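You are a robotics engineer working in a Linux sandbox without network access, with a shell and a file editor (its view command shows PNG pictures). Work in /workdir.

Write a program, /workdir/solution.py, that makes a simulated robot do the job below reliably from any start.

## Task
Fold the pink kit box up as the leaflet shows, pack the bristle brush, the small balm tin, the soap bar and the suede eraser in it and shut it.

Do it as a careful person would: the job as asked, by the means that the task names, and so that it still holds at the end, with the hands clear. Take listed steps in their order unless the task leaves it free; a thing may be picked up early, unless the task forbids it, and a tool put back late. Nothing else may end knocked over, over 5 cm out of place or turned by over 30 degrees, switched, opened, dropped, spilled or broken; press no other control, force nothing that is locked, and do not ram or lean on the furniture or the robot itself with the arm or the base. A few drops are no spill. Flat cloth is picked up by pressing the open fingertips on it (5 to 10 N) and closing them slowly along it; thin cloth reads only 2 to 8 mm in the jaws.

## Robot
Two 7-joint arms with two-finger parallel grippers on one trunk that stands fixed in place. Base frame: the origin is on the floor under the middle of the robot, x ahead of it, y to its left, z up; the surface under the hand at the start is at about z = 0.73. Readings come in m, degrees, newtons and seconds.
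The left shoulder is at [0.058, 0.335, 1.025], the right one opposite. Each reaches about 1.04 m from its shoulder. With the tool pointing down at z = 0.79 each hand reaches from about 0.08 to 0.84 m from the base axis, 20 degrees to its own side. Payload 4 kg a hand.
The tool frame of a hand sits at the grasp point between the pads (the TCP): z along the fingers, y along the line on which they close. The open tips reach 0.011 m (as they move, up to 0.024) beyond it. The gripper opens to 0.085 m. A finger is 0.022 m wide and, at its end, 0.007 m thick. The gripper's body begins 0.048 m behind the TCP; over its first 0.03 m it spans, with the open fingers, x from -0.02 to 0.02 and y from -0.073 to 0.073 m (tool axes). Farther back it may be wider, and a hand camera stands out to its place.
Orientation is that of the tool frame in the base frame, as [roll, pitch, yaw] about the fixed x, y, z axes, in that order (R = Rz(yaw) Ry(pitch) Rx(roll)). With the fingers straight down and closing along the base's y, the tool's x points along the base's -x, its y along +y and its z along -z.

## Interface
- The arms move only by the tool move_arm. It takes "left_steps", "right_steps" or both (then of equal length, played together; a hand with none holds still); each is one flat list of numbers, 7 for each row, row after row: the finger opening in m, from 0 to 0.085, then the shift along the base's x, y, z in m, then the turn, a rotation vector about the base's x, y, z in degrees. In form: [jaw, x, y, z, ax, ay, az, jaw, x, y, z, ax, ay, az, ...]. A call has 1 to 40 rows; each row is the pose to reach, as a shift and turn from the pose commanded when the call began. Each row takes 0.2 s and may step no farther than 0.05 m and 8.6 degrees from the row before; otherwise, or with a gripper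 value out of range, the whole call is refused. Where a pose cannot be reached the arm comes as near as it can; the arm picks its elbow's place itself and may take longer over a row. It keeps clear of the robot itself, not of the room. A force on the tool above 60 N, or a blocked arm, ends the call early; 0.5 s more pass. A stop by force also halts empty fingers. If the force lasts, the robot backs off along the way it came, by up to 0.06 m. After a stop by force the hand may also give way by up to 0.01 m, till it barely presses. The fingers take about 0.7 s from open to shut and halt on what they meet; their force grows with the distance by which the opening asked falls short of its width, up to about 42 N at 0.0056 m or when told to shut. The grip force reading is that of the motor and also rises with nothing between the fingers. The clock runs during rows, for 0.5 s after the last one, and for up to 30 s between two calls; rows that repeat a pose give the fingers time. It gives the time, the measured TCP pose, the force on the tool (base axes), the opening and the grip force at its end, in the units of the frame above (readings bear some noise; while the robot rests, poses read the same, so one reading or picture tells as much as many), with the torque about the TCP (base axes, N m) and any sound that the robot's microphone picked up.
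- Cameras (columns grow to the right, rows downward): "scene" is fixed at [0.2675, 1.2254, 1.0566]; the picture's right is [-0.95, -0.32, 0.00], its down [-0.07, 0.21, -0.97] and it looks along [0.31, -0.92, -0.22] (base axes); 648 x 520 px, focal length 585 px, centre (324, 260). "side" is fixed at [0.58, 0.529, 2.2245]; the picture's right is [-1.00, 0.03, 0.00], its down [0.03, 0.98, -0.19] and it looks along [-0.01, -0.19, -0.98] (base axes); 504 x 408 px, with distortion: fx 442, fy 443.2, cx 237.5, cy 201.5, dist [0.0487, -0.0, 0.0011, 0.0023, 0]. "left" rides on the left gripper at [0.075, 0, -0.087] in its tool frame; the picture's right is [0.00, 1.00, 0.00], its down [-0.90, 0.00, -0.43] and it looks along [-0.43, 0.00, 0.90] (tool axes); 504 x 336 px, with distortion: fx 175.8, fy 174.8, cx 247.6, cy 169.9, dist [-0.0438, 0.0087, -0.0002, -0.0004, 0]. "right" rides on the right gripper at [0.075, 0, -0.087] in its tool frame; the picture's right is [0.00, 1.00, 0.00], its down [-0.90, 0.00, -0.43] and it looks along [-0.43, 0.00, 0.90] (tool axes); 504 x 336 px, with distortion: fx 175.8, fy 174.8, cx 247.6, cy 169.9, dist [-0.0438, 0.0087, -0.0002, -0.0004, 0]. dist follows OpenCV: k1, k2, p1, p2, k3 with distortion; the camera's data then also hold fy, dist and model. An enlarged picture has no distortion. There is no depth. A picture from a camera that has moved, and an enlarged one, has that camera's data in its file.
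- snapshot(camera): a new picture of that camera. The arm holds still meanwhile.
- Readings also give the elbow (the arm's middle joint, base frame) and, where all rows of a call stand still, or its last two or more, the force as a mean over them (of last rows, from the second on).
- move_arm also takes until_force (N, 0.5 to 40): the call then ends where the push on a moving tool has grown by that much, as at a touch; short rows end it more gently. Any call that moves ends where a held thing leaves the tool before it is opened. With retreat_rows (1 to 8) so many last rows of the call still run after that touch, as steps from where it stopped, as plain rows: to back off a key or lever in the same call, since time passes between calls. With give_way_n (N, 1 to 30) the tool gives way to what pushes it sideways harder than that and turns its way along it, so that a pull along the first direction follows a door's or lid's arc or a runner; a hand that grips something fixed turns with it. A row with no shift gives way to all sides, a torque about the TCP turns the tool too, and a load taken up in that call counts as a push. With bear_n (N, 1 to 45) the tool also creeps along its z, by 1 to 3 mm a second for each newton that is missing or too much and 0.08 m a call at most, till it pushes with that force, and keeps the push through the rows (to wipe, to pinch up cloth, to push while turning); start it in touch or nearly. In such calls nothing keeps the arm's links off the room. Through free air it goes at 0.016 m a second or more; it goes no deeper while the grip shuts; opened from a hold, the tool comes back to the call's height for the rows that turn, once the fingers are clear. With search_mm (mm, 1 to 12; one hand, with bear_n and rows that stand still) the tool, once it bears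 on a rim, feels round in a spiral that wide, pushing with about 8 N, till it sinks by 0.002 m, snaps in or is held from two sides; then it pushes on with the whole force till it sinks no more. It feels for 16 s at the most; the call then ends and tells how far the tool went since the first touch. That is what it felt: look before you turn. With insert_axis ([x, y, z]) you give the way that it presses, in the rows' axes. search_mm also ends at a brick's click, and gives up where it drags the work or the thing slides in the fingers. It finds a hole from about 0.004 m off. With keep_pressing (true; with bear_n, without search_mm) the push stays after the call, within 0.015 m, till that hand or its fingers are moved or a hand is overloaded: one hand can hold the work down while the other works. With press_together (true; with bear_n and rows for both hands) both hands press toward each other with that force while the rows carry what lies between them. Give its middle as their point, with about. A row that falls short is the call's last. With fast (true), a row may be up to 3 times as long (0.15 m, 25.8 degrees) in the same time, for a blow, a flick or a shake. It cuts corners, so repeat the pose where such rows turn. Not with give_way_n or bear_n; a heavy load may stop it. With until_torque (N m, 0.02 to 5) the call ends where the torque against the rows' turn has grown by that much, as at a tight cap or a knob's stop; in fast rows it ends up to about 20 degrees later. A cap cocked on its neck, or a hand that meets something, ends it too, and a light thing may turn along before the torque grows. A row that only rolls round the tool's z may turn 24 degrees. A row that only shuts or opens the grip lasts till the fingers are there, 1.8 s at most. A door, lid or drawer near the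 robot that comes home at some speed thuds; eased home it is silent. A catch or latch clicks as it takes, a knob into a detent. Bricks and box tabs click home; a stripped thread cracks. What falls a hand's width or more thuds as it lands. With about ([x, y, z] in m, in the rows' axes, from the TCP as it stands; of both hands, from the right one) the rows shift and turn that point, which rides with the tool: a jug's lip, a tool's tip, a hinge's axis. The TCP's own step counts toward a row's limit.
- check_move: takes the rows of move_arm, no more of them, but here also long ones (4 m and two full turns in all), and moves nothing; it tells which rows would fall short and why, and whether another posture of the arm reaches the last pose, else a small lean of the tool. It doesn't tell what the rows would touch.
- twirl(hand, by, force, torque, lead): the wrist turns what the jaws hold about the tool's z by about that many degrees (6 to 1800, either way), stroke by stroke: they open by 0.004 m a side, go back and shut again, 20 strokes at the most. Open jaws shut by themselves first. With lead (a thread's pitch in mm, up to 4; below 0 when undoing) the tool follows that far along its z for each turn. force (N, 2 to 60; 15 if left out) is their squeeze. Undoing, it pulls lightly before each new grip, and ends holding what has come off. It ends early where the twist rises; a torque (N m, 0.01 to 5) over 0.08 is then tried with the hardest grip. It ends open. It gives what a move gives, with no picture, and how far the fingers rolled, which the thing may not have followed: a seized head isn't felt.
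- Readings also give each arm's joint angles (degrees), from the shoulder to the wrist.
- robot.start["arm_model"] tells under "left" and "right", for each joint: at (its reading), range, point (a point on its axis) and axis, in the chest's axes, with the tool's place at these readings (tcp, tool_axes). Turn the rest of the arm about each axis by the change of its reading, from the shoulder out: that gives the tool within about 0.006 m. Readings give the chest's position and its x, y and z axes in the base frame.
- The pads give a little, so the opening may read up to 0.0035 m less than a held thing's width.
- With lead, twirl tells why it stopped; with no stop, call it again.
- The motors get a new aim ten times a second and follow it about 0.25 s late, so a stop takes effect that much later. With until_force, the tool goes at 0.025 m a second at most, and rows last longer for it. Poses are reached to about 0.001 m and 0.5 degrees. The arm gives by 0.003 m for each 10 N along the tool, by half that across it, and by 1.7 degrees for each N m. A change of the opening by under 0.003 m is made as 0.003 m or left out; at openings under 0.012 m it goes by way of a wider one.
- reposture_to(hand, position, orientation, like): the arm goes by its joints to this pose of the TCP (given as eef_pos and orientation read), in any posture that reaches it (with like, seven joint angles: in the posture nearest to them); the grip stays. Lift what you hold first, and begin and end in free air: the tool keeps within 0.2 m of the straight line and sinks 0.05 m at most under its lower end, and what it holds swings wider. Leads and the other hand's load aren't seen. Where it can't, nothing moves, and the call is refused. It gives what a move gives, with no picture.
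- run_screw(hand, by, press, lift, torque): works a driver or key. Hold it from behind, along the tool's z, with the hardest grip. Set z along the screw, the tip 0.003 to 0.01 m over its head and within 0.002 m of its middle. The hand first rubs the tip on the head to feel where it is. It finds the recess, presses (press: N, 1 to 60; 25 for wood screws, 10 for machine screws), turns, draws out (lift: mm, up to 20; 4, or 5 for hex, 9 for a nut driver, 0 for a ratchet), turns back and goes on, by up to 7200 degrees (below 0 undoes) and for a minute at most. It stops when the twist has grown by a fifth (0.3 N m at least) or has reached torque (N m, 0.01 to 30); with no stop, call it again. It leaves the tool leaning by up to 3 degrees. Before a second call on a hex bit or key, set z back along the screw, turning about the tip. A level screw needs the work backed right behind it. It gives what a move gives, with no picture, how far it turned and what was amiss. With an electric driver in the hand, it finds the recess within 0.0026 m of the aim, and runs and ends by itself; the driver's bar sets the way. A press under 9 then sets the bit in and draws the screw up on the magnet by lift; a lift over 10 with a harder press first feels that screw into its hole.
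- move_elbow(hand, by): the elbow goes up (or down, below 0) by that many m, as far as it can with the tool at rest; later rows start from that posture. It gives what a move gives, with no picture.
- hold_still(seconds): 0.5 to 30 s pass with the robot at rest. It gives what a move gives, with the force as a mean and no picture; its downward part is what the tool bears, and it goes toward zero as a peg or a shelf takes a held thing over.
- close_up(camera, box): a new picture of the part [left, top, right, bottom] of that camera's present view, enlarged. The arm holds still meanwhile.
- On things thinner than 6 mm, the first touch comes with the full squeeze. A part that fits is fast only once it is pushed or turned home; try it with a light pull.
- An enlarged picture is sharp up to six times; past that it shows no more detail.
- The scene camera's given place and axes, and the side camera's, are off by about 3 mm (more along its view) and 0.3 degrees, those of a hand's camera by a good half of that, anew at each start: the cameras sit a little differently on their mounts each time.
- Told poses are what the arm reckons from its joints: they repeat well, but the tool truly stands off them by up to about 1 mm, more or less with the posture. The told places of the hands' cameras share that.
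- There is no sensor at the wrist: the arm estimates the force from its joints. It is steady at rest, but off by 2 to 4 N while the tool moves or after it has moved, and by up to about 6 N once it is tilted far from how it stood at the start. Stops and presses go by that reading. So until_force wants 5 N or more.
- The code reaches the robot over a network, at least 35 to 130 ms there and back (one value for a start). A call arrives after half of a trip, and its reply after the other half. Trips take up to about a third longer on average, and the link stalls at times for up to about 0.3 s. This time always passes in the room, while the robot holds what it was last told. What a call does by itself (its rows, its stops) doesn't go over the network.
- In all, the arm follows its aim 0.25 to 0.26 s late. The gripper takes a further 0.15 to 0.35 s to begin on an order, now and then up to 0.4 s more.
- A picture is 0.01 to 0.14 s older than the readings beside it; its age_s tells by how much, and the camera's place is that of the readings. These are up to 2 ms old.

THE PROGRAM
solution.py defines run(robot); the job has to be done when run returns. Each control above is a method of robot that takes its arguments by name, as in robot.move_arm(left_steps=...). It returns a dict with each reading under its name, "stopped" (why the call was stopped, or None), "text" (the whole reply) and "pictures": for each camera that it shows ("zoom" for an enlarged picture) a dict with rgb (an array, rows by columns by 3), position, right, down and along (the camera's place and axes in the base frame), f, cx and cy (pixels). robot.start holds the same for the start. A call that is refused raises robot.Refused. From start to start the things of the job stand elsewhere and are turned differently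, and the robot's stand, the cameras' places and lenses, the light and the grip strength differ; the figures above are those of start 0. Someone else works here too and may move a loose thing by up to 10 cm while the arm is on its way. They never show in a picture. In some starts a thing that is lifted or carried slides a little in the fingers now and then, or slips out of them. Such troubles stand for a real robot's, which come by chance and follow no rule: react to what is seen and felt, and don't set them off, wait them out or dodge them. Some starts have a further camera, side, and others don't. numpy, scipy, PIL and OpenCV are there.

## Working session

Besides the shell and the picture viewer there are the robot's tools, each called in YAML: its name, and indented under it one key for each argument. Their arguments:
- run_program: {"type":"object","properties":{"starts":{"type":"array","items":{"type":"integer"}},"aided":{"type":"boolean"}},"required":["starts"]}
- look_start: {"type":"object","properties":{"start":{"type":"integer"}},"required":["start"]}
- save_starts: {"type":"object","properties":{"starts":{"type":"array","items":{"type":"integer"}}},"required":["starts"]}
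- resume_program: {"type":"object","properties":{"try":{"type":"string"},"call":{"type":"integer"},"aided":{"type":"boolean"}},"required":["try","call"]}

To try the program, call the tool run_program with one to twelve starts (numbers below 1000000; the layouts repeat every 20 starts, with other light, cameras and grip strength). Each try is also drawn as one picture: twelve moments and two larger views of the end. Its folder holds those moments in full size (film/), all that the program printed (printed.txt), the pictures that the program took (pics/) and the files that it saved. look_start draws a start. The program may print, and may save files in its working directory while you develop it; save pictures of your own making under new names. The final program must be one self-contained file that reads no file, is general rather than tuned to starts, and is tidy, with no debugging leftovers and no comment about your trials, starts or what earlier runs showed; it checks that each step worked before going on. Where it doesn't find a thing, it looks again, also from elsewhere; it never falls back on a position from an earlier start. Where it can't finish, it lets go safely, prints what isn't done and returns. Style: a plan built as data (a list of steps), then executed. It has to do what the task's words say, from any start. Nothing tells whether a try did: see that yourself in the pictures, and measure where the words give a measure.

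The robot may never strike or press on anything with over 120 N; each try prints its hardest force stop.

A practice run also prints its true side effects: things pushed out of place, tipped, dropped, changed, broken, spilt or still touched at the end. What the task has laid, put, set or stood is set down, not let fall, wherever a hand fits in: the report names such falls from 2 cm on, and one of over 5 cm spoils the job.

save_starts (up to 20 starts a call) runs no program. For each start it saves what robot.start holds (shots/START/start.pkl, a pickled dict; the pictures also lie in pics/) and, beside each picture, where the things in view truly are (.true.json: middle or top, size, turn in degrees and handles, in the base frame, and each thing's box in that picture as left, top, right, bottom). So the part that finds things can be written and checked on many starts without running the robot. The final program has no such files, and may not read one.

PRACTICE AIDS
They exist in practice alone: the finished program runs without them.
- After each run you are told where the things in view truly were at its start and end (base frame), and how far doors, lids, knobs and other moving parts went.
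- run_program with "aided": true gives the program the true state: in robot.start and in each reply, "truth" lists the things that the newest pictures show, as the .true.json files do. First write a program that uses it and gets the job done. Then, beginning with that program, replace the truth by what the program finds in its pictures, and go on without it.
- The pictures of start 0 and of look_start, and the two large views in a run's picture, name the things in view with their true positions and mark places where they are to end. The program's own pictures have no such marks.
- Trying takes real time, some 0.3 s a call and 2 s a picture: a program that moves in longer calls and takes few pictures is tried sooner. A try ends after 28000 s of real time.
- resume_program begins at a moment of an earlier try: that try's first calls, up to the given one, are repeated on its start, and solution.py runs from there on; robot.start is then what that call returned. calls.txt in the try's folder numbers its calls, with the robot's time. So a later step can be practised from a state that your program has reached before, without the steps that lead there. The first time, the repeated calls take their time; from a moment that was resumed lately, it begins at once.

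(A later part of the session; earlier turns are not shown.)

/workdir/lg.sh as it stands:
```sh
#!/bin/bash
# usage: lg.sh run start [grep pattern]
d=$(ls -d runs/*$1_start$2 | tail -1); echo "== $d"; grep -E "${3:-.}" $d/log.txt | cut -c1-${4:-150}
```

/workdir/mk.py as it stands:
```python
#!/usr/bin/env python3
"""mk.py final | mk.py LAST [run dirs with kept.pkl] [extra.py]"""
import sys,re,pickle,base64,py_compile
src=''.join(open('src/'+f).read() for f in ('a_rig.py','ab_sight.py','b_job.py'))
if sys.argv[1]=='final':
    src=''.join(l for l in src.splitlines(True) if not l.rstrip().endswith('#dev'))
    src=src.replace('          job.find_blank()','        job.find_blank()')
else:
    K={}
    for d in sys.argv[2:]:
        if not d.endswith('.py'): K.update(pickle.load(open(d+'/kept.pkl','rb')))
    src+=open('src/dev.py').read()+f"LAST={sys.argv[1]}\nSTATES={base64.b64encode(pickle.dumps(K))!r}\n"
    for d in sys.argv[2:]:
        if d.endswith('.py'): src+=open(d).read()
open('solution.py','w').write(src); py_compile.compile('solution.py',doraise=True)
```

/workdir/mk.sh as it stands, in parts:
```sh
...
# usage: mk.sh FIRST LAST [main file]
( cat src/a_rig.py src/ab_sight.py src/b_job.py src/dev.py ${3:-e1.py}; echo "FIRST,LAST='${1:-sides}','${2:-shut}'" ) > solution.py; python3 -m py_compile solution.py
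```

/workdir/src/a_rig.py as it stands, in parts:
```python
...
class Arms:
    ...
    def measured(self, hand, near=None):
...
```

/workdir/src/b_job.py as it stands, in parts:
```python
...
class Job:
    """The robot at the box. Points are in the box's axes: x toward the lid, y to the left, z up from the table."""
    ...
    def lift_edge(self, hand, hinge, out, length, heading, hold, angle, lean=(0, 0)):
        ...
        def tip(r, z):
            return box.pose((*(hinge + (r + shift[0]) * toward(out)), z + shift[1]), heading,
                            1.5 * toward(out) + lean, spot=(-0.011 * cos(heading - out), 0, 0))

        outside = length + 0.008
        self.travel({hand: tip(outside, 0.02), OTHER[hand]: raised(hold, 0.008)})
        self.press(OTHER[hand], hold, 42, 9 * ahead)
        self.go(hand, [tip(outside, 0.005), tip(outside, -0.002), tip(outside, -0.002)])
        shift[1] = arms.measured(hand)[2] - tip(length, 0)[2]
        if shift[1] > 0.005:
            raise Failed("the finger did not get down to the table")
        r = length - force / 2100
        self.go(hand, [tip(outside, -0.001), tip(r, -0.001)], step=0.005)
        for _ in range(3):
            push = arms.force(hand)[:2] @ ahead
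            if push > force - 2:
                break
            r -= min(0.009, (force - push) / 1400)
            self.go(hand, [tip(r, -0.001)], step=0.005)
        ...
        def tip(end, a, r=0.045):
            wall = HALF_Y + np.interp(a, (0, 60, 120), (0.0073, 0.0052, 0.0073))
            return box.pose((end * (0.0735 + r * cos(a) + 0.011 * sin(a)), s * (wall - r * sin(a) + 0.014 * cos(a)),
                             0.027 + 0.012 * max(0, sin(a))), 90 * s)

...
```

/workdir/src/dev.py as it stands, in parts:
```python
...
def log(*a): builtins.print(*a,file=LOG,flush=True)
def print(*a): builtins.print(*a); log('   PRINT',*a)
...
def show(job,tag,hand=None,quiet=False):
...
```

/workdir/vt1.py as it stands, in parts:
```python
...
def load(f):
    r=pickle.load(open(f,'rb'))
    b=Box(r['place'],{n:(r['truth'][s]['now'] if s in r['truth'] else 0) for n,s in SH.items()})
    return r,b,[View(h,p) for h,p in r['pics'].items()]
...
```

```bash
cd /workdir && ./lg.sh 061 109 . 170 | sed -n '/== raise_side left/,/== draw_near/p'; ./lg.sh 061 108 . 190 | sed -n '/== pack/,$p'
```

```text
[46] == raise_side left t=81 [564.  265.9  -0.8] m0.98 sL=71/70 err [-0.8 -0.7  0.3]
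[52] ear: sL=70 sR=54 feR=172 box 565,267,-1 |r z27 e0,-0,0 F-1,-0,0
[54] rest: sL=70 sR=56 box 565,267,-1
[56] ear: sL=70 sR=55 beR=172 box 565,267,-1 |r z27 e-1,0,0 F2,0,-1
[58] rest: sL=70 sR=54 beR=75 box 565,267,-1
[64] == fold_ears right t=114 [564.2 266.1  -0.8] m0.98 sR=71/71 feR=89/89 beR=74/75 err [-0.5 -0.6  0.4]
   PRINT fold the right ears in: the right back ear stands at 74 degrees
[70] ear: sL=70 sR=56 beR=172 box 565,267,-1 |r z27 e-0,0,0 F-1,-0,-1
[72] rest: sL=70 sR=54 beR=75 box 565,267,-1
[78] == fold_ears right t=143 [564.7 265.8  -0.8] m0.98 sR=71/71 feR=89/89 beR=75/75 err [-0.4 -0.8  0.4]
   PRINT fold the right ears in: the right back ear stands at 75 degrees
[84] ear: sL=70 sR=56 beR=172 box 565,267,-1 |r z27 e-1,1,-0 F-0,0,-1
[86] rest: sL=70 sR=56 beR=96 box 565,267,-1
[92] == fold_ears right t=171 [564.4 266.1  -0.8] m0.98 sR=71/71 feR=88/89 beR=95/96 err [-0.3 -0.5  0.4]
[99] ear: sL=60 sR=71 feL=172 beR=96 box 565,267,-1 |l z27 e0,0,0 F1,-0,-1
[101] rest: sL=60 sR=71 beR=96 box 565,268,-1
[103] ear: sL=59 sR=71 beL=172 beR=96 box 565,268,-1 |l z28 e-1,-0,1 F1,-2,-1
[105] rest: sL=59 sR=71 beR=96 box 566,268,-1
[111] == fold_ears left t=208 [565.1 266.9  -0.8] m0.98 sL=72/71 feL=89/89 beL=89/89 err [-0.4 -0.7  0.3]
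[121] edge lag=25.1 shift=-2.6,1.1: sL=71 sR=71 beR=96 box 567,268,-1 |l z2 e15,-0,26 F11,-2,36 |r z1 e-25,3,1 F-27,-5,9
[123] flip: sL=71 sR=71 beR=96 in=26 box 567,268,-2 |r z29 e1,0,-1 F-0,-0,-1
[124] front: sL=71 sR=71 beR=96 fw=17 top=9 in=46 box 567,268,-2 |r z48 e-1,0,-0 F-2,-2,-0
[125] front: sL=71 sR=71 beR=96 fw=78 top=9 in=46 box 567,268,-2 |r z81 e0,-0,0 F-2,-0,2
[126] front: sL=71 sR=71 beR=96 fw=36 in=26 box 567,268,-2 |r z100 e-0,-0,-0 F1,-1,0
[130] == lift_front  t=238 [565.  267.5  -1.2] m0.98 fw=37/36 in=26/26 err [-0.6 -0.8  0.5]
[133] ears: sL=92 sR=92 fw=35 in=26 box 566,269,-1 |l z37 e2,-0,8 F2,1,13
[134] off: sL=92 sR=92 fw?=35 in?=26 box 566,269,-1 |l z37 e2,-0,8 F1,1,12
[136] below: sL=92 sR=92 fw=90 top=14 in=90 box 566,269,-1 |l z37 e2,-0,7 F1,1,12 |r z51 e3,1,4 F-1,1,3
[137] upright: sL=92 sR=92 fw=90 top=11 in=98 box 566,269,-1 |l z37 e2,-0,7 F1,1,11 |r z48 e-0,0,4 F-5,-3,5
[138] roll w=18.7: sL=92 sR=92 fw=91 top=15 in=139 box 566,269,-1 |l z37 e2,0,7 F2,1,11 |r z29 e4,1,7 F-1,0,7
[140] squeeze w=16.1: sL=92 sR=92 beR=95 fw=91 top=24 in=136 box 566,269,-1 |r z28 e5,1,6 F-1,-0,5
[145] lock: sL=92 sR=92 beR=95 fw=91 top=50 in=124 box 567,268,-2 |l z50 e5,-1,22 F-1,-3,44 |r z26 e3,1,4 F0,0,3
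[146] drag: sL=92 sR=92 beR=95 fw=91 top=54 in=122 box 567,268,-2 |l z50 e5,-1,22 F-1,-3,43 |r z23 e2,1,7 F-0,-1,7
[153] lock: sL=88 sR=88 beR=95 fw=90 top=63 in=117 box 568,264,-4 |l z48 e5,-0,22 F-3,-2,45 |r z20 e2,-1,-3 F2,-0,1
[154] drag: sL=88 sR=88 beR=95 fw=90 top=68 in=112 box 568,264,-4 |l z48 e5,-1,22 F-3,-2,44 |r z19 e2,-1,4 F0,-2,4
[161] lock: sL=88 sR=88 beR=95 fw=90 top=65 in=114 box 567,262,-5 |l z48 e5,-1,22 F-4,-2,45 |r z18 e0,-2,-4 F3,1,-1
[162] drag: sL=88 sR=88 beR=95 fw=90 top=69 in=111 box 567,262,-5 |l z48 e5,-1,22 F-3,-2,44 |r z18 e0,-2,2 F0,-2,1
[170] == lock_front  t=317 [569.8 268.3  -1. ] m0.97 fw=51/51 top=39/36 in=94/71 sL=76/76 sR=77/76 err [-0.8 -1.5  0.6]
   PRINT roll the front wall over the ears and lock it: the front wall stands at 51 degrees, the wall top stands at 39 degrees, the left side stands at 76 degrees, the ri
[173] ears: sL=92 sR=92 fw=51 top=36 in=71 box 570,269,-1 |l z36 e2,-1,7 F0,-1,11
[174] off: sL=92 sR=92 fw?=51 top?=36 in=71 box 570,269,-1 |l z35 e2,-1,6 F0,-1,10
[176] below: sL=92 sR=92 beR=95 fw=85 top=36 in=71 bw=2 box 572,269,-1 tilt 2 |l z34 e3,-0,6 F1,-1,9 |r z53 e-0,0,0 F-4,-2,-2
[177] upright: sL=92 sR=92 beR=95 fw=89 top=40 in=80 box 572,269,-1 tilt 1 |l z34 e2,-0,5 F-0,-1,9 |r z44 e-1,1,0 F-2,0,1
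   STOP 178 row 10 (right hand): the held thing left the tool; the commanded pose is now the measured 
[179] roll w=13.3: sL=92 sR=92 fw=90 top=56 in=117 box 571,269,-1 |l z34 e2,-1,5 F0,-1,9 |r z22 e1,-0,0 F4,-1,0
   STOP 180 row 3 (left hand): the held thing left the tool; the commanded pose is now the measured on
[182] squeeze w=9.1: sL=89 sR=89 fw=91 top=58 in=121 box 570,269,-1 tilt 1 |r z22 e-0,-0,0 F0,-2,-1
   STOP 185 row 3 (right hand): the held thing left the tool; the commanded pose is now the measured o
   NOTE 185 heard: click, click
   STOP 186 row 1 (right hand): the held thing left the tool; the commanded pose is now the measured o
[189] lock: sL=89 sR=89 fw=90 top=87 in=93 box 569,269,-1 |l z53 e8,1,24 F-1,-1,46 |r z22 e-0,-0,-0 F2,1,-3
[195] == lock_front  t=378 [571.7 269.   -0.9] m0.98 fw=89/89 top=90/88 in=89/91 sL=90/89 sR=90/89 err [-0.5 -1.2  0.4]
[201] == draw_near  t=394 [439.7 270.9  -1. ] m0.98  err [-0.3 -1.3  0.4]
[243] == pack  t=463 [438.  113.    3.8] m0.88  err [-0.7  0.6 -0. ]
bristle brush [array([-0.,  7.]), array([1., 0.])]
small balm tin [array([ 0., -0.]), array([1., 0.])]
soap bar [array([3., 2.]), array([ 3., -3.])]
suede eraser [array([3., 9.]), array([2., 3.])]
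[247] guide: beL=94 beR=88 top=89 bw=34 wL?=46 wR?=46 flap?=90 box 439,112,4 |r z52 e0,-0,7 F-3,-4,15 J l74,-49,78,-60 r16,28,23,95
[249] up: beL?=94 beR?=88 top=89 bw?=34 lid=41 wL=46 wR=46 flap=90 box 439,113,4 |l z145 e-0,-0,0 F0,-2,1 |r z52 e0,-0,7 F-2,-3,15
[253] straddle (41, 0): beL=94 beR=91 top?=89 bw?=90 lid=40 wL=80 wR=80 flap=90 box 436,113,3 |l z122 e-0,2,-0 F-1,5,1 |r z122 e0,-2,-1 F-1,-5,3
[254] straddle (41, 0.006): beL=94 beR=91 top=89 bw?=90 lid=40 wL=91 wR=89 flap=90 box 436,113,3 |l z123 e0,3,-0 F1,8,-0 |r z122 e1,-4,-1 F-0,-8,3
   STOP 255 row 2 (left hand): the held thing left the tool; the commanded pose is now the measured on
[256] straddle (48, 0.006): beL=94 beR=91 top?=89 bw?=90 lid=57 wL=92 wR=90 flap=90 box 436,113,3 |l z107 e1,3,0 F-2,6,3 |r z106 e2,-4,-0 F-0,-9,4
[257] straddle (54, 0.006): beL=89 beR=89 top?=89 bw?=90 lid=67 wL=94 wR=91 flap=90 box 437,113,3 |l z95 e1,3,0 F-1,8,3 |r z94 e1,-3,-0 F-1,-12,3
[258] straddle (54, -0.015): beL=89 beR=89 top?=89 bw?=90 lid=65 wL=87 wR=87 flap=90 box 437,113,3 |l z94 e0,-2,0 F3,-3,2 |r z95 e0,2,0 F0,-1,1
[259] straddle (54, -0.015, 0.04): beL=89 beR=89 top?=89 bw?=90 lid=65 wL=87 wR=87 flap=90 box 437,113,3 |l z134 e0,-1,0 F0,-2,-0 |r z134 e0,1,-0 F-1,-0,2
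[262] == lower_lid  t=506 [436.4 113.    3.2] m0.97 bw=84/85 lid=65/65 wL=72/87 wR=70/87 err [-0.7  0.4  0. ]
   PRINT lower the lid with its wings inside: the right wing stands at 70 degrees
[266] guide: beL?=89 beR?=89 top=89 bw?=85 lid=65 wL=87 wR=87 flap=90 box 437,113,3 |r z52 e0,2,7 F-1,-2,15 J l56,-40,70,-68 r-23,63,41,64
[268] up: beL?=89 beR?=89 top=89 bw?=85 lid=64 wL=87 wR=87 flap=90 box 437,113,3 |l z145 e-0,-1,0 F1,1,-4 |r z52 e0,2,7 F-2,-2,16
[272] straddle (41, 0): beL=89 beR=89 top=89 bw?=85 lid=64 wL=87 wR=87 flap=90 box 437,113,3 |l z122 e-0,-1,-0 F2,-1,-0 |r z122 e1,1,-1 F-0,-1,2
[273] straddle (41, 0.006): beL=89 beR=89 top=89 bw?=85 lid=64 wL=87 wR=87 flap=90 box 437,113,3 |l z123 e0,-2,0 F3,1,1 |r z122 e1,0,-0 F1,-1,1
[274] straddle (48, 0.006): beL=90 beR=90 top=89 bw?=85 lid=68 wL=87 wR=87 flap=90 box 437,113,3 |l z107 e0,-1,0 F1,-1,1 |r z106 e0,1,0 F2,-1,4
[275] straddle (54, 0.006): beL=90 beR=90 top?=89 bw?=85 lid=73 wL=87 wR=87 flap=90 box 437,113,3 |l z96 e0,-0,1 F2,1,6 |r z96 e1,0,1 F0,-2,5
[276] straddle (54, -0.015): beL=90 beR=90 top?=89 bw?=85 lid=73 wL=87 wR=87 flap=90 box 436,109,3 |l z94 e-0,-1,0 F2,-4,2 |r z94 e0,1,-0 F2,-1,1
[277] straddle (54, -0.015, 0.04): beL=90 beR=90 top?=89 bw?=85 lid=73 wL=87 wR=87 flap=90 box 436,109,3 |l z134 e-0,-1,-0 F0,-3,0 |r z134 e-0,1,0 F0,-1,1
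[280] == lower_lid  t=552 [435.4 109.6   2.8] m0.97 bw=89/90 lid=75/73 wL=83/87 wR=103/87 err [-0.7  0.1 -0.4]
[285] guide: beL?=90 beR?=90 top=89 bw?=90 lid=73 wL=87 wR=87 flap=96 box 444,112,5 |r z47 e2,3,7 F-2,-2,16 J l33,-30,64,-77 r-42,75,53,56
[287] lid 64: beL?=90 beR?=90 top=89 bw?=90 lid=72 wL=87 wR=87 flap=96 box 444,112,5 |l z93 e-1,-2,-0 F1,2,2 |r z47 e2,3,7 F-2,-2,16
[288] lid 69: beL?=90 beR?=90 top=89 bw?=90 lid=72 wL=87 wR=87 flap=96 box 444,112,5 |l z85 e-1,-1,0 F2,1,1 |r z47 e2,3,7 F-2,-2,16
[289] lid 74: beL?=90 beR?=90 top=89 bw?=90 lid=74 wL=87 wR=87 flap=95 box 444,112,5 |l z80 e1,-1,2 F1,3,7 |r z47 e2,3,7 F-2,-2,16
[290] lid 79: beL?=90 beR?=90 top=89 bw?=90 lid=74 wL=87 wR=87 flap=95 box 444,112,5 |l z80 e3,-1,10 F2,5,22 |r z47 e2,3,7 F-2,-2,16
   STOP 295 row 1 (left hand): the force on the tool passed its limit at 68 N (the readings are from a
[295] lid 95: beL?=90 beR?=90 top=92 bw=86 lid=78 wL=88 wR=88 flap=90 box 443,112,5 |l z79 e0,0,0 F-2,-0,3
[299] == shut_lid  t=591 [442.3 112.1   5.1] m0.97 bw=84/86 lid=80/78 flap=97/90 err [-1.2  0.3 -0.2]
   PRINT shut the lid with its flap tucked in: the back wall stands at 84 degrees, the lid stands at 80 degrees
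[305] guide: beL?=89 beR?=89 top=92 bw?=86 lid=78 wL=88 wR=88 flap=96 box 447,113,6 |r z50 e1,1,9 F-1,0,16 J l33,-30,64,-78 r-40,76,50,58
[307] lid 64: beL?=89 beR?=89 top=92 bw?=86 lid=78 wL=88 wR=88 flap=96 box 447,113,6 |l z91 e-1,-1,-2 F2,-0,1 |r z50 e1,1,9 F-2,-0,16
[308] lid 69: beL?=89 beR?=89 top=92 bw?=86 lid=78 wL=88 wR=88 flap=96 box 447,113,6 |l z85 e-1,-1,-0 F-0,-1,-1 |r z50 e1,1,9 F-1,0,16
[309] lid 74: beL?=89 beR?=89 top=92 bw?=86 lid=79 wL=88 wR=88 flap=96 box 447,113,6 |l z78 e-1,-0,0 F1,-0,3 |r z50 e1,1,9 F-2,-0,16
[310] lid 79: beL?=89 beR?=89 top=92 bw?=86 lid=83 wL=88 wR=88 flap=96 box 447,113,6 |l z70 e-1,-1,0 F-0,-2,5 |r z50 e1,1,9 F-1,0,16
[315] lid 95: beL?=89 beR?=89 top=92 bw=90 lid=92 wL=88 wR=88 flap=91 box 447,113,6 |l z48 e-1,-1,4 F-3,1,13
[319] == shut_lid  t=629 [446.1 113.1   5.9] m0.97 bw=88/90 lid=96/92 flap=91/91 err [-0.9  0.2 -0.3]
   PRINT The box is folded, packed and shut.
```

```bash
cd /workdir && ls runs/061_start102 runs/061_start102/film; sed -n 148,163p runs/061_start102/calls.txt | cut -c1-260; sed -n 106,112p runs/061_start117/calls.txt | cut -c1-260
```

```text
runs/061_start102:
calls.txt
film
film.png
kept.pkl
log.txt
pics
printed.txt
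rec_01_flat.pkl
rec_02_raise_side.pkl
rec_03_raise_side.pkl
rec_04_fold_ears.pkl
rec_05_fold_ears.pkl
rec_06_lift_front.pkl
rec_07_lock_front.pkl
rec_08_draw_near.pkl
rec_09_fold_wing.pkl
rec_10_fold_wing.pkl
rec_11_fold_wing.pkl
rec_12_fold_wing.pkl
rec_13_fold_wing.pkl
solution.py

runs/061_start102/film:
00_0s.png
01_30s.png
02_54s.png
03_73s.png
04_94s.png
05_124s.png
06_147s.png
07_187s.png
08_221s.png
09_261s.png
10_325s.png
11_361s.png
148 279.1 s move_arm
149 279.2 s snapshot
150 279.3 s snapshot
151 283.7 s move_arm
152 284.8 s move_arm
153 285.8 s move_arm
154 286.8 s move_arm
155 287.5 s move_arm
156 288.7 s move_arm
157 292.4 s move_arm
158 296.3 s move_arm
159 299.1 s move_arm
160 299.1 s snapshot
161 299.2 s snapshot
162 304.2 s move_arm
163 305.4 s move_arm
106 202.8 s move_arm
107 204.5 s move_arm
108 206.2 s move_arm
109 206.9 s move_arm
110 207.6 s move_arm
111 210.1 s move_arm
112 213.6 s move_arm
```

View /workdir/runs/061_start102/film.png

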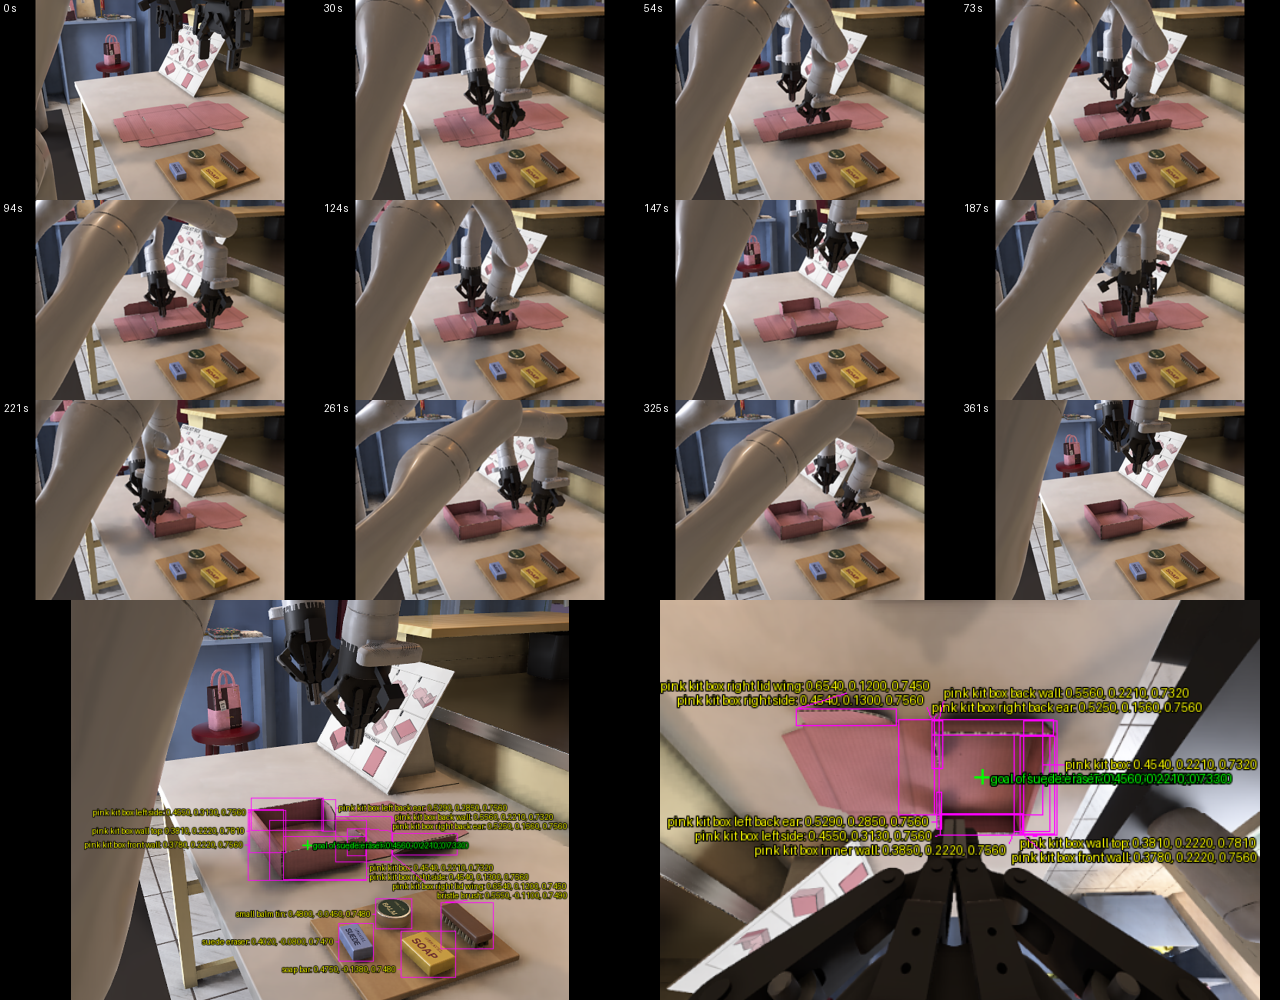

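```bash
cd /workdir && python3 - <<'E'
import glob,json,pickle
for d in sorted(glob.glob('shots/*'),key=lambda d:int(d.split('/')[1])):
    T={}
    for f in glob.glob(d+'/**/*.true.json',recursive=True):
        j=json.load(open(f)); j=j if isinstance(j,list) else j.get('things',j)
        for t in j: T[t['name']]=t
    b=T.get('pink kit box',{}).get('centre')
    print(d,b,[(n,t.get('centre'),t.get('size'),t.get('yaw')) for n,t in T.items() if 'box' not in n and n not in('bristle brush','small balm tin','soap bar','suede eraser','goods board')])
E
python3 - <<'E'
import pickle
r=pickle.load(open('/workdir/runs/061_start102/rec_10_fold_wing.pkl','rb')); print([ (k,v.get('centre')) for k,v in r['truth'].items() if k!='fresh' and len(k)>4])
E
```

```text
shots/0 [0.499, 0.218, 0.731] []
shots/1 [0.435, 0.155, 0.731] []
shots/2 [0.504, 0.211, 0.731] []
shots/3 [0.502, 0.123, 0.731] []
shots/4 [0.464, 0.169, 0.731] []
shots/5 [0.464, 0.113, 0.731] []
shots/6 [0.485, 0.055, 0.731] []
shots/7 [0.567, 0.167, 0.731] []
shots/8 [0.504, 0.112, 0.731] []
shots/9 [0.561, 0.262, 0.731] []
shots/10 [0.466, 0.163, 0.731] []
shots/11 [0.435, 0.155, 0.731] []
shots/12 [0.498, 0.112, 0.731] []
shots/13 [0.452, 0.161, 0.731] []
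shots/14 [0.458, 0.115, 0.731] []
shots/15 [0.439, 0.159, 0.731] []
shots/16 [0.435, 0.155, 0.731] []
shots/17 [0.435, 0.155, 0.731] []
shots/18 [0.456, 0.162, 0.731] []
shots/19 [0.435, 0.155, 0.731] []
[('pink kit box', [0.45, 0.215, 0.732]), ('bristle brush', [0.555, -0.11, 0.749]), ('inside', None), ('small balm tin', [0.48, -0.045, 0.748]), ('soap bar', [0.475, -0.138, 0.748]), ('suede eraser', [0.402, -0.08, 0.747]), ('goods board', [0.48, -0.09, 0.734]), ('leaflet', [0.819, 0.586, 0.863])]
```

View /workdir/runs/061_start102/film/10_325s.png

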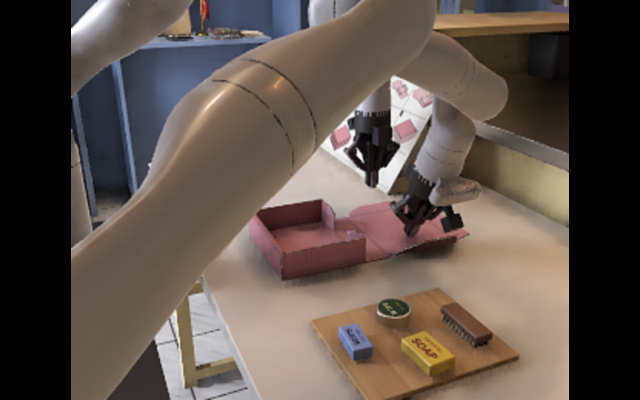

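```bash
cd /workdir && python3 - <<'E'
s=open('src/b_job.py').read()
s=s.replace('''        shift[1] = arms.measured(hand)[2] - tip(length, 0)[2]
''','''        shift[1] = arms.measured(hand)[2] - tip(length, 0)[2]
        show(self, f'down {shift[1]*1000:.1f} aim {arms.aim[hand]*(1000,1000,1000,1,1,1,1)} J {arms.state[hand+"_joint angles"]}', 'both')  #dev
''')
open('src/b_job.py','w').write(s)
E
cat x_once.py; ./mk.py 9 runs/061_start102 x_once.py
```

```text
ATTEMPTS=1
```

resume_program:
  try: "061_start102"
  call: 150
  aided: true

```text
start 102: the program ran to its end; ended at 304 s after 16 calls; force stops 0; side effects: none; picture: runs/062_start102/film.png
truly, at the start (base frame, m): pink kit box middle [0.504, 0.211, 0.731], turned -94.0 degrees; bristle brush middle [0.555, -0.11, 0.749], turned -90.0 degrees; pink kit box inside top [0.505, 0.211, 0.733], turned -94.0 degrees; small balm tin middle [0.48, -0.045, 0.748], turned -90.0 degrees; soap bar middle [0.475, -0.138, 0.748], turned -86.0 degrees; suede eraser middle [0.402, -0.08, 0.747], turned -95.0 degrees; pink kit box back wall middle [0.605, 0.204, 0.731], turned to -0.0 degrees (shut 90.0, open 0.0); pink kit box front wall middle [0.403, 0.218, 0.731], turned to -0.0 degrees (shut 90.0, open 0.0); pink kit box right side middle [0.495, 0.095, 0.731], turned to 0.0 degrees (shut 90.0, open 0.0); pink kit box left side middle [0.512, 0.327, 0.731], turned to 0.0 degrees (shut 90.0, open 0.0); pink kit box wall top middle [0.375, 0.22, 0.731], turned to -0.0 degrees (shut 90.0, open 0.0); pink kit box right back ear middle [0.596, 0.088, 0.731], turned to 0.0 degrees (shut 90.0, open 0.0); pink kit box right front ear middle [0.393, 0.103, 0.731], turned to -0.0 degrees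 (shut 90.0, open 0.0); pink kit box inner wall middle [0.348, 0.222, 0.731], turned to 0.0 degrees (shut 90.0, open 0.0); pink kit box left back ear middle [0.613, 0.319, 0.731], turned to 0.0 degrees (shut 90.0, open 0.0); pink kit box left front ear middle [0.41, 0.334, 0.731], turned to -0.0 degrees (shut 90.0, open 0.0)
truly, at the end (base frame, m): pink kit box middle [0.452, 0.216, 0.732], turned -91.0 degrees; bristle brush middle [0.555, -0.11, 0.749], turned -90.0 degrees; pink kit box inside top [0.453, 0.216, 0.733], turned -91.0 degrees; small balm tin middle [0.48, -0.045, 0.748], turned -90.0 degrees; soap bar middle [0.475, -0.138, 0.748], turned -86.0 degrees; suede eraser middle [0.402, -0.08, 0.747], turned -95.0 degrees; pink kit box right back ear middle [0.522, 0.15, 0.756], turned to 95.3 degrees (shut 90.0, open 0.0); pink kit box right side middle [0.45, 0.124, 0.756], turned to 89.2 degrees (shut 90.0, open 0.0); pink kit box left back ear middle [0.527, 0.279, 0.756], turned to 87.7 degrees (shut 90.0, open 0.0); pink kit box wall top middle [0.378, 0.217, 0.781], turned to 90.5 degrees (shut 90.0, open 0.0); pink kit box left side middle [0.453, 0.307, 0.756], turned to 90.4 degrees (shut 90.0, open 0.0); pink kit box inner wall middle [0.382, 0.217, 0.756], turned to 88.7 degrees (shut 90.0, open 0.0); pink kit box back wall middle [0.553, 0.214, 0.732], turned to -0.0 degrees (shut 90.0, open 0.0); pink kit box front wall middle [0.375, 0.217, 0.756], turned to 89.4 degrees (shut 90.0, open 0.0); pink kit box right lid wing middle [0.651, 0.114, 0.745], turned to 47.6 degrees (shut 90.0, open 0.0); pink kit box left front ear middle [0.379, 0.279, 0.756], turned to 89.6 degrees (shut 90.0, open 0.0)
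truly, parts that move: pink kit box back wall turns from 90 (shut) to 0 (open) degrees: -0 at the start, -0.6 to -0 on the way, -0 at the end; pink kit box front wall turns from 90 (shut) to 0 (open) degrees: -0 at the start, -0.1 to 90.7 on the way, 89.4 at the end; pink kit box right side turns from 90 (shut) to 0 (open) degrees: 0 at the start, 0 to 137.3 on the way, 89.2 at the end; pink kit box left side turns from 90 (shut) to 0 (open) degrees: 0 at the start, 0 to 136.4 on the way, 90.4 at the end; pink kit box wall top turns from 90 (shut) to 0 (open) degrees: -0 at the start, -0 to 93.9 on the way, 90.5 at the end; pink kit box right back ear turns from 90 (shut) to 0 (open) degrees: 0 at the start, -4.8 to 172 on the way, 95.3 at the end; pink kit box right front ear turns from 90 (shut) to 0 (open) degrees: -0 at the start, -4.8 to 172 on the way, 89.6 at the end; pink kit box inner wall turns from 90 (shut) to 0 (open) degrees: 0 at the start, 0 to 138.5 on the way, 88.7 at the end
fold the lid's left wing: the finger did not get down to the table
fold the lid's left wing: the left wing stands at 1 degrees
Stopped: the left wing stands at 1 degrees. Not done: fold the lid's left wing; fold the lid's flap; raise the back wall; pack the brush, the tin, the soap and the eraser; lower the lid with its wings inside; shut the lid with its flap tucked in.
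```

```bash
cd /workdir && ./lg.sh 062 102 . 330; for s in 100 101 104 105 108 109 110 116 117; do ./lg.sh 061 $s 'edge' 200 | tail -3 | sed 's/sL=.*box/box/' ; done
```

```text
== runs/062_start102
[3] == flat  t=280 [448.3 211.1  -0.5] m0.98  err [-0.7 -1.1  0.2]
[9] down 11.8 aim [659.7 356.7 751.9  89.5   0.    1.5   0. ] J [5.6, 56.8, 18.9, 70.5, -21.3, 55.6, -72.0]: beL=88 beR=95 top?=90 wR=48 box 452,215,-1 |l z11 e6,1,14 F-0,-1,-0 |r z4 e10,2,31 F-3,-8,31
   PRINT fold the lid's left wing: the finger did not get down to the table
[14] == fold_wing left t=298 [450.8 214.7  -0.4] m0.98 beL=90/88 wL=1/0 err [-1.  -1.1  0.3]
   PRINT fold the lid's left wing: the left wing stands at 1 degrees
   PRINT Stopped: the left wing stands at 1 degrees. Not done: fold the lid's left wing; fold the lid's flap; raise the back wall; pack the brush, the tin, the soap and the eraser; lower the lid with its wings inside; shut the lid with its flap tucked in.
[135] edge lag=20.3 shift=-1.2,0.5: box 442,219,0 |l z4 e11,8,26 F-3,8,42 |r z-0 e2,-20,1 F-6,-27,10
[157] edge lag=27.7 shift=0.1,-0.1: beL=88 beR=93 top?=75 wR=45 box 445,221,0 |l z-0 e1,28,1 F0,27,5 |r z4 e10,-1,32 F-3,-13,36
[177] edge lag=15.2 shift=-1.2,-0.1: beL=93 beR=93 top?=75 wL=44 wR=45 flap=9 box 447,222,1 |l z6 e15,3,8 F27,-1,2 |r z4 e-1,11,32 F-11,-4,34
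[129] edge lag=21.1 shift=-0.8,0.3: box 440,152,0 |l z3 e12,9,26 F-0,11,41 |r z0 e2,-21,1 F-9,-27,9
[149] edge lag=21.8 shift=0.3,-0.6: beL=89 beR=93 top?=87 wR=46 box 442,153,0 |l z-1 e-0,22,1 F-3,26,7 |r z4 e11,-1,32 F-2,-11,36
[171] edge lag=17.1 shift=-1.9,-0.2: beL=93 beR=93 top?=87 wL=46 wR=46 flap=13 box 443,155,1 |l z8 e17,3,9 F26,1,2 |r z4 e-1,10,31 F-12,-3,38
[133] edge lag=20.6 shift=-2.9,0.1: box 442,169,2 |l z4 e11,8,27 F0,10,41 |r z-0 e3,-21,1 F-6,-27,9
[154] edge lag=24.0 shift=0.5,0.1: beL=88 beR=93 top?=90 wR=46 box 444,169,2 |l z-0 e-1,24,1 F-2,27,4 |r z4 e11,0,32 F-2,-12,34
[174] edge lag=15.3 shift=-1.9,0.3: beL=93 beR=93 top?=90 wL=45 wR=46 flap=13 box 445,170,3 |l z9 e15,3,10 F28,-0,4 |r z4 e0,11,32 F-13,-2,37
[133] edge lag=23.7 shift=-1.2,0.5: box 441,112,2 |l z5 e11,7,28 F-1,10,40 |r z0 e2,-24,1 F-4,-27,8
[154] edge lag=24.0 shift=-0.4,0.8: beL=89 beR=93 top?=83 wR=47 box 442,112,2 |l z1 e-1,24,1 F-2,26,5 |r z4 e9,-0,32 F-2,-9,39
[174] edge lag=14.3 shift=-0.6,1.4: beL=94 beR=93 top?=83 wL=46 wR=47 flap=12 box 444,113,3 |l z10 e14,3,9 F26,-2,-0 |r z4 e0,9,30 F-10,-2,39
[135] edge lag=22.2 shift=-1.4,0.4: box 442,113,4 |l z4 e12,7,27 F2,9,39 |r z-0 e4,-22,1 F-3,-27,7
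[156] edge lag=23.2 shift=-0.7,0.2: beL=88 beR=94 top?=89 wR=46 box 444,113,4 |l z0 e-2,23,1 F-5,27,7 |r z4 e10,-2,31 F-2,-10,41
[176] edge lag=15.9 shift=-1.1,0.7: beL=94 beR=94 top?=89 wL=46 wR=46 flap=12 box 445,114,5 |l z9 e16,4,9 F28,1,0 |r z4 e1,7,29 F-12,-4,42
[211] edge lag=20.7 shift=-3.2,1.0: box 443,269,0 |l z4 e11,10,27 F-0,9,38 |r z0 e5,-21,1 F-6,-27,10
[232] edge lag=23.7 shift=0.2,0.2: beL=85 beR=98 top?=82 wR=46 box 447,268,0 |l z-0 e-0,24,1 F0,27,0 |r z5 e10,-1,33 F-4,-13,30
[253] edge lag=14.6 shift=-3.8,-0.3: beL=93 beR=98 top?=82 wL=47 wR=46 flap=9 box 446,270,1 |l z6 e15,2,8 F27,1,0 |r z4 e-1,11,32 F-14,-5,32
[133] edge lag=21.7 shift=-1.7,0.1: box 442,167,0 |l z4 e10,7,27 F-3,10,40 |r z-0 e3,-22,1 F-7,-26,9
[154] edge lag=24.7 shift=1.2,0.3: beL=89 beR=96 top?=87 wR=46 box 444,169,0 |l z0 e-1,25,1 F-2,27,4 |r z4 e11,-1,32 F-4,-10,36
[174] edge lag=14.4 shift=-2.4,0.6: beL=94 beR=96 top?=87 wL=46 wR=46 flap=12 box 443,170,1 |l z8 e14,3,9 F26,-0,2 |r z4 e1,10,31 F-12,0,39
[127] edge lag=21.6 shift=-2.5,0.4: box 445,154,1 |l z4 e12,8,26 F0,10,39 |r z0 e3,-22,1 F-6,-26,8
[149] edge lag=26.4 shift=-0.2,0.1: beL=89 beR=93 top?=88 wR=46 box 447,155,1 |l z-0 e0,26,1 F-2,27,4 |r z4 e12,-1,32 F-3,-10,36
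[169] edge lag=14.8 shift=-1.4,0.3: beL=94 beR=93 top?=88 wL=45 wR=46 flap=12 box 448,156,1 |l z8 e15,3,9 F26,-1,2 |r z4 e0,10,32 F-12,-1,38
[126] edge lag=22.3 shift=-0.9,0.2: box 435,156,3 |l z4 e10,7,25 F-5,11,39 |r z-0 e3,-22,1 F-3,-26,9
[147] edge lag=23.4 shift=1.3,0.2: beL=86 beR=93 top?=93 wR=46 box 437,158,3 |l z-0 e-0,23,1 F-4,26,3 |r z4 e10,0,32 F0,-8,35
[168] edge lag=16.5 shift=-2.0,0.2: beL=93 beR=93 top?=93 wL=46 wR=46 flap=12 box 438,159,4 |l z8 e16,4,9 F27,2,1 |r z4 e-2,11,32 F-13,-1,39
```

```bash
cd /workdir && cat > x_dbg.py <<'E'
def run(robot):
    job=Job(robot); a=job.arms
    st=a.state
    log({k:st[k] for k in st if 'elbow' in k or 'joint' in k or 'pos' in k})
    r=robot.check_move(left_steps=[0,0,0,-0.005,0,0,0, 0,0,0,-0.014,0,0,0]); log(r['text'][:900])
    r=robot.hold_still(seconds=1.0); log(r['text'][:900])
    r=robot.move_arm(left_steps=[0,0,0,-0.002,0,0,0]*3); log(r['text'][:1200])
    r=robot.move_elbow(hand='left',by=0.03); log(r['text'][:1200])
E
./mk.py 9 runs/061_start102 x_dbg.py
```

```text
(no output)
```

resume_program:
  try: "061_start102"
  call: 156
  aided: false

```text
start 102: the program ran to its end; ended at 293 s after 4 calls; force stops 0; side effects: ck box lid is still touched; picture: runs/063_start102/film.png
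truly, at the start (base frame, m): pink kit box middle [0.504, 0.211, 0.731], turned -94.0 degrees; bristle brush middle [0.555, -0.11, 0.749], turned -90.0 degrees; pink kit box inside top [0.505, 0.211, 0.733], turned -94.0 degrees; small balm tin middle [0.48, -0.045, 0.748], turned -90.0 degrees; soap bar middle [0.475, -0.138, 0.748], turned -86.0 degrees; suede eraser middle [0.402, -0.08, 0.747], turned -95.0 degrees; pink kit box back wall middle [0.605, 0.204, 0.731], turned to -0.0 degrees (shut 90.0, open 0.0); pink kit box front wall middle [0.403, 0.218, 0.731], turned to -0.0 degrees (shut 90.0, open 0.0); pink kit box right side middle [0.495, 0.095, 0.731], turned to 0.0 degrees (shut 90.0, open 0.0); pink kit box left side middle [0.512, 0.327, 0.731], turned to 0.0 degrees (shut 90.0, open 0.0); pink kit box wall top middle [0.375, 0.22, 0.731], turned to -0.0 degrees (shut 90.0, open 0.0); pink kit box right back ear middle [0.596, 0.088, 0.731], turned to 0.0 degrees (shut 90.0, open 0.0); pink kit box right front ear middle [0.393, 0.103, 0.731], turned to -0.0 degrees (shut 90.0, open 0.0); pink kit box inner wall middle [0.348, 0.222, 0.731], turned to 0.0 degrees (shut 90.0, open 0.0); pink kit box left back ear middle [0.613, 0.319, 0.731], turned to 0.0 degrees (shut 90.0, open 0.0); pink kit box left front ear middle [0.41, 0.334, 0.731], turned to -0.0 degrees (shut 90.0, open 0.0)
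truly, at the end (base frame, m): pink kit box middle [0.451, 0.215, 0.732], turned -91.0 degrees; bristle brush middle [0.555, -0.11, 0.749], turned -90.0 degrees; pink kit box inside top [0.453, 0.215, 0.733], turned -91.0 degrees; small balm tin middle [0.48, -0.045, 0.748], turned -90.0 degrees; soap bar middle [0.475, -0.138, 0.748], turned -86.0 degrees; suede eraser middle [0.402, -0.08, 0.747], turned -95.0 degrees; pink kit box lid middle [0.649, 0.212, 0.731], turned to 0.0 degrees (shut 90.0, open 0.0); pink kit box left lid wing middle [0.653, 0.318, 0.732], turned to 0.1 degrees (shut 90.0, open 0.0); pink kit box right lid wing middle [0.65, 0.113, 0.745], turned to 47.6 degrees (shut 90.0, open 0.0); pink kit box lid flap middle [0.74, 0.211, 0.731], turned to 0.1 degrees (shut 90.0, open 0.0); pink kit box back wall middle [0.553, 0.214, 0.731], turned to -0.0 degrees (shut 90.0, open 0.0); pink kit box right back ear middle [0.521, 0.149, 0.756], turned to 95.3 degrees (shut 90.0, open 0.0); pink kit box left back ear middle [0.527, 0.278, 0.756], turned to 87.7 degrees (shut 90.0, open 0.0); pink kit box right side middle [0.45, 0.123, 0.756], turned to 89.2 degrees (shut 90.0, open 0.0); pink kit box left side middle [0.453, 0.306, 0.756], turned to 90.4 degrees (shut 90.0, open 0.0); pink kit box inner wall middle [0.382, 0.216, 0.756], turned to 88.7 degrees (shut 90.0, open 0.0)
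truly, parts that move: pink kit box back wall turns from 90 (shut) to 0 (open) degrees: -0 at the start, -0.1 to -0 on the way, -0 at the end; pink kit box front wall turns from 90 (shut) to 0 (open) degrees: -0 at the start, -0 to 89.4 on the way, 89.4 at the end; pink kit box right side turns from 90 (shut) to 0 (open) degrees: 0 at the start, 0 to 89.2 on the way, 89.2 at the end; pink kit box left side turns from 90 (shut) to 0 (open) degrees: 0 at the start, 0 to 90.4 on the way, 90.4 at the end; pink kit box wall top turns from 90 (shut) to 0 (open) degrees: -0 at the start, -0 to 90.5 on the way, 90.5 at the end; pink kit box right back ear turns from 90 (shut) to 0 (open) degrees: 0 at the start, 0 to 95.3 on the way, 95.3 at the end; pink kit box right front ear turns from 90 (shut) to 0 (open) degrees: -0 at the start, -0 to -0 on the way, -0 at the end; pink kit box inner wall turns from 90 (shut) to 0 (open) degrees: 0 at the start, 0 to 88.7 on the way, 88.7 at the end
```

```bash
cd /workdir && cat runs/063_start102/log.txt | grep -v "gripper_width\|grip_force\|ft_torque\|orientation" | cut -c1-600
```

```text
{'left_eef_pos': [0.6654, 0.3579, 0.7659], 'left_joint angles': [5.6, 56.9, 19.0, 70.4, -21.4, 55.7, -71.9], 'left_elbow': [0.4119, 0.3011, 1.253], 'right_eef_pos': [0.6483, 0.1681, 0.758], 'right_joint angles': [34.0, 70.2, 5.8, 44.5, -32.5, 53.2, -106.4], 'right_elbow': [0.3909, -0.113, 1.1672], "left joints allow a turn about the tool's z of": [290.0, -120.0], 'chest position': [-0.0004, -0.0003, 1.0249]}
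every row is in reach
time: 290.3
left_eef_pos: [0.6654, 0.3579, 0.7662]
left_contact_force: [0.0, 0.0, 0.0]
left_mean force: [0.06, 0.0, 0.04]
left_joint angles: [5.6, 56.8, 19.0, 70.4, -21.4, 55.7, -71.9]
left_elbow: [0.4119, 0.3011, 1.253]
right_eef_pos: [0.6483, 0.1681, 0.758]
right_contact_force: [-0.8, -7.0, 31.6]
right_mean force: [-0.82, -6.99, 31.64]
right_joint angles: [34.0, 70.2, 5.8, 44.5, -32.5, 53.2, -106.4]
right_elbow: [0.3909, -0.113, 1.1672]
chest position: [-0.0004, -0.0003, 1.0249]
chest axes: [[1.0, 0.0, 0.0007], [0.0, 1.0, 0.0003], [-0.0007, -0.0003, 1.0]]
time: 291.4
left_eef_pos: [0.665, 0.3576, 0.7641]
left_contact_force: [0.0, 0.9, -0.3]
left_mean force: [-0.01, 0.85, -0.22]
left_joint angles: [5.6, 57.0, 19.0, 70.5, -21.4, 55.5, -71.9]
left_elbow: [0.4131, 0.3011, 1.2521]
right_eef_pos: [0.6483, 0.1681, 0.758]
right_contact_force: [-0.8, -6.9, 31.6]
right_mean force: [-0.82, -6.87, 31.62]
right_joint angles: [34.0, 70.2, 5.8, 44.5, -32.5, 53.2, -106.4]
right_elbow: [0.3909, -0.113, 1.1672]
left joints allow a turn about the tool's z of: [290.0, -120.0]
chest position: [-0.0004, -0.0003, 1.0249]
chest axes: [[1.0, 0.0, 0.0007], [0.0, 1.0, 0.0003], [-0.0007, -0.0003, 1.0]]
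time: 292.7
left_eef_pos: [0.6652, 0.3577, 0.7642]
left_contact_force: [1.7, -0.5, -0.6]
left_joint angles: [1.9, 56.4, 11.3, 70.3, -13.7, 54.2, -76.9]
left_elbow: [0.411, 0.3242, 1.2571]
left hand out of reach, approached as far as the arm can: row 1
right_eef_pos: [0.6483, 0.1681, 0.758]
right_contact_force: [-0.8, -6.9, 31.7]
right_joint angles: [34.0, 70.2, 5.8, 44.5, -32.5, 53.2, -106.4]
right_elbow: [0.3909, -0.113, 1.1672]
chest position: [-0.0004, -0.0003, 1.0249]
chest axes: [[1.0, 0.0, 0.0007], [0.0, 1.0, 0.0003], [-0.0007, -0.0003, 1.0]]
```

```bash
cd /workdir && ./lg.sh 061 102 . 200 | sed -n '/== lift_front/,/== draw_near/p'; sed -n 104,128p runs/061_start102/calls.txt | tr '\n' ';'; python3 - <<'E'
import pickle,glob,numpy as np
np.set_printoptions(precision=4,suppress=True)
K=pickle.load(open('/workdir/runs/061_start102/kept.pkl','rb'))
for k,v in K.items(): print(k,v['call'],v['aim']['left'])
E
```

```text
[98] == lift_front  t=177 [505.5 212.9  -3.6] m0.98 fw=38/37 in=20/21 err [-0.4 -0.7  0.2]
[101] ears: sL=92 sR=91 fw=37 in=20 box 505,214,-4 |l z36 e3,-2,7 F2,0,12
[102] off: sL=92 sR=92 fw?=37 in?=20 box 505,214,-3 |l z35 e2,-2,6 F-0,-0,10
[104] below: sL=92 sR=92 beR=95 fw=85 top=13 in=91 box 509,213,-3 |l z34 e2,-2,5 F-0,-0,8 |r z51 e3,1,4 F0,2,6
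[105] upright: sL=92 sR=92 beR=95 fw=90 top=10 in=98 box 509,213,-3 |l z34 e2,-2,5 F-0,-0,8 |r z48 e2,1,3 F-4,0,5
[106] roll w=17.3: sL=92 sR=92 beR=95 fw=91 top=16 in=138 box 509,213,-3 |l z34 e2,-2,5 F-0,-0,8 |r z31 e6,1,10 F0,-2,14
   STOP 107 row 4 (left hand): the held thing left the tool; the commanded pose is now the measured on
[109] squeeze w=15.2: sL=92 sR=92 fw=91 top=25 in=136 box 504,212,-4 |r z30 e2,2,8 F2,1,11
   STOP 112 row 3 (right hand): the held thing left the tool; the commanded pose is now the measured o
   NOTE 112 heard: click, click
[116] lock: sL=90 sR=90 fw=90 top=94 in=87 box 503,214,-2 |l z46 e8,0,24 F-1,-1,23 |r z22 e-1,1,0 F1,0,0
[122] == lock_front  t=233 [508.7 214.3  -2. ] m0.98 fw=89/89 top=91/92 in=88/87 sL=91/90 sR=91/90 err [-0.7 -0.7  0.2]
[128] == draw_near  t=247 [445.9 216.9  -2. ] m0.98  err [-0.5 -0.9  0.2]
104 201.6 s move_arm;105 202.7 s move_arm;106 205.7 s move_arm;107 207.3 s move_arm;108 208.8 s move_arm;109 210.2 s move_arm;110 214.7 s move_arm;111 216.3 s move_arm;112 218.0 s move_arm;113 219.0 s move_arm;114 219.7 s move_arm;115 221.2 s move_arm;116 222.0 s move_arm;117 223.1 s move_arm;118 225.0 s move_arm;119 226.6 s move_arm;120 232.8 s move_arm;121 232.8 s snapshot;122 232.9 s snapshot;123 238.9 s move_arm;124 241.1 s move_arm;125 242.4 s move_arm;126 246.7 s move_arm;127 246.8 s snapshot;128 246.9 s snapshot;(21.5, 0.3) 11 [ 0.5578  0.3033  0.9654 85.807   1.0967 14.9599  0.    ]
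(50.5, 0.3) 27 [ 0.5598  0.303   0.9654 86.0798  1.0255 14.9649  0.    ]
(76.0, 0.3) 44 [ 0.5593  0.3037  0.9654 86.407   0.94   14.9705  0.    ]
(111.3, 0.31) 61 [ 0.5606  0.306   0.9654 86.4216  0.9362 14.9708  0.    ]
(147.5, 0.31) 80 [ 0.561   0.3058  0.9654 86.5094  0.9133 14.9722  0.    ]
(177.4, 0.3) 98 [ 0.561   0.3057  0.9654 86.494   0.9173 14.9719  0.    ]
(232.8, 0.31) 122 [ 0.5616  0.3058  0.9654 86.3588  0.9526 14.9697  0.    ]
(246.7, 0.31) 128 [ 0.4933  0.3112  0.9654 88.0144  0.5197 14.991   0.    ]
(279.1, 0.31) 150 [ 0.4992  0.3114  0.9654 87.9743  0.5302 14.9906  0.    ]
```

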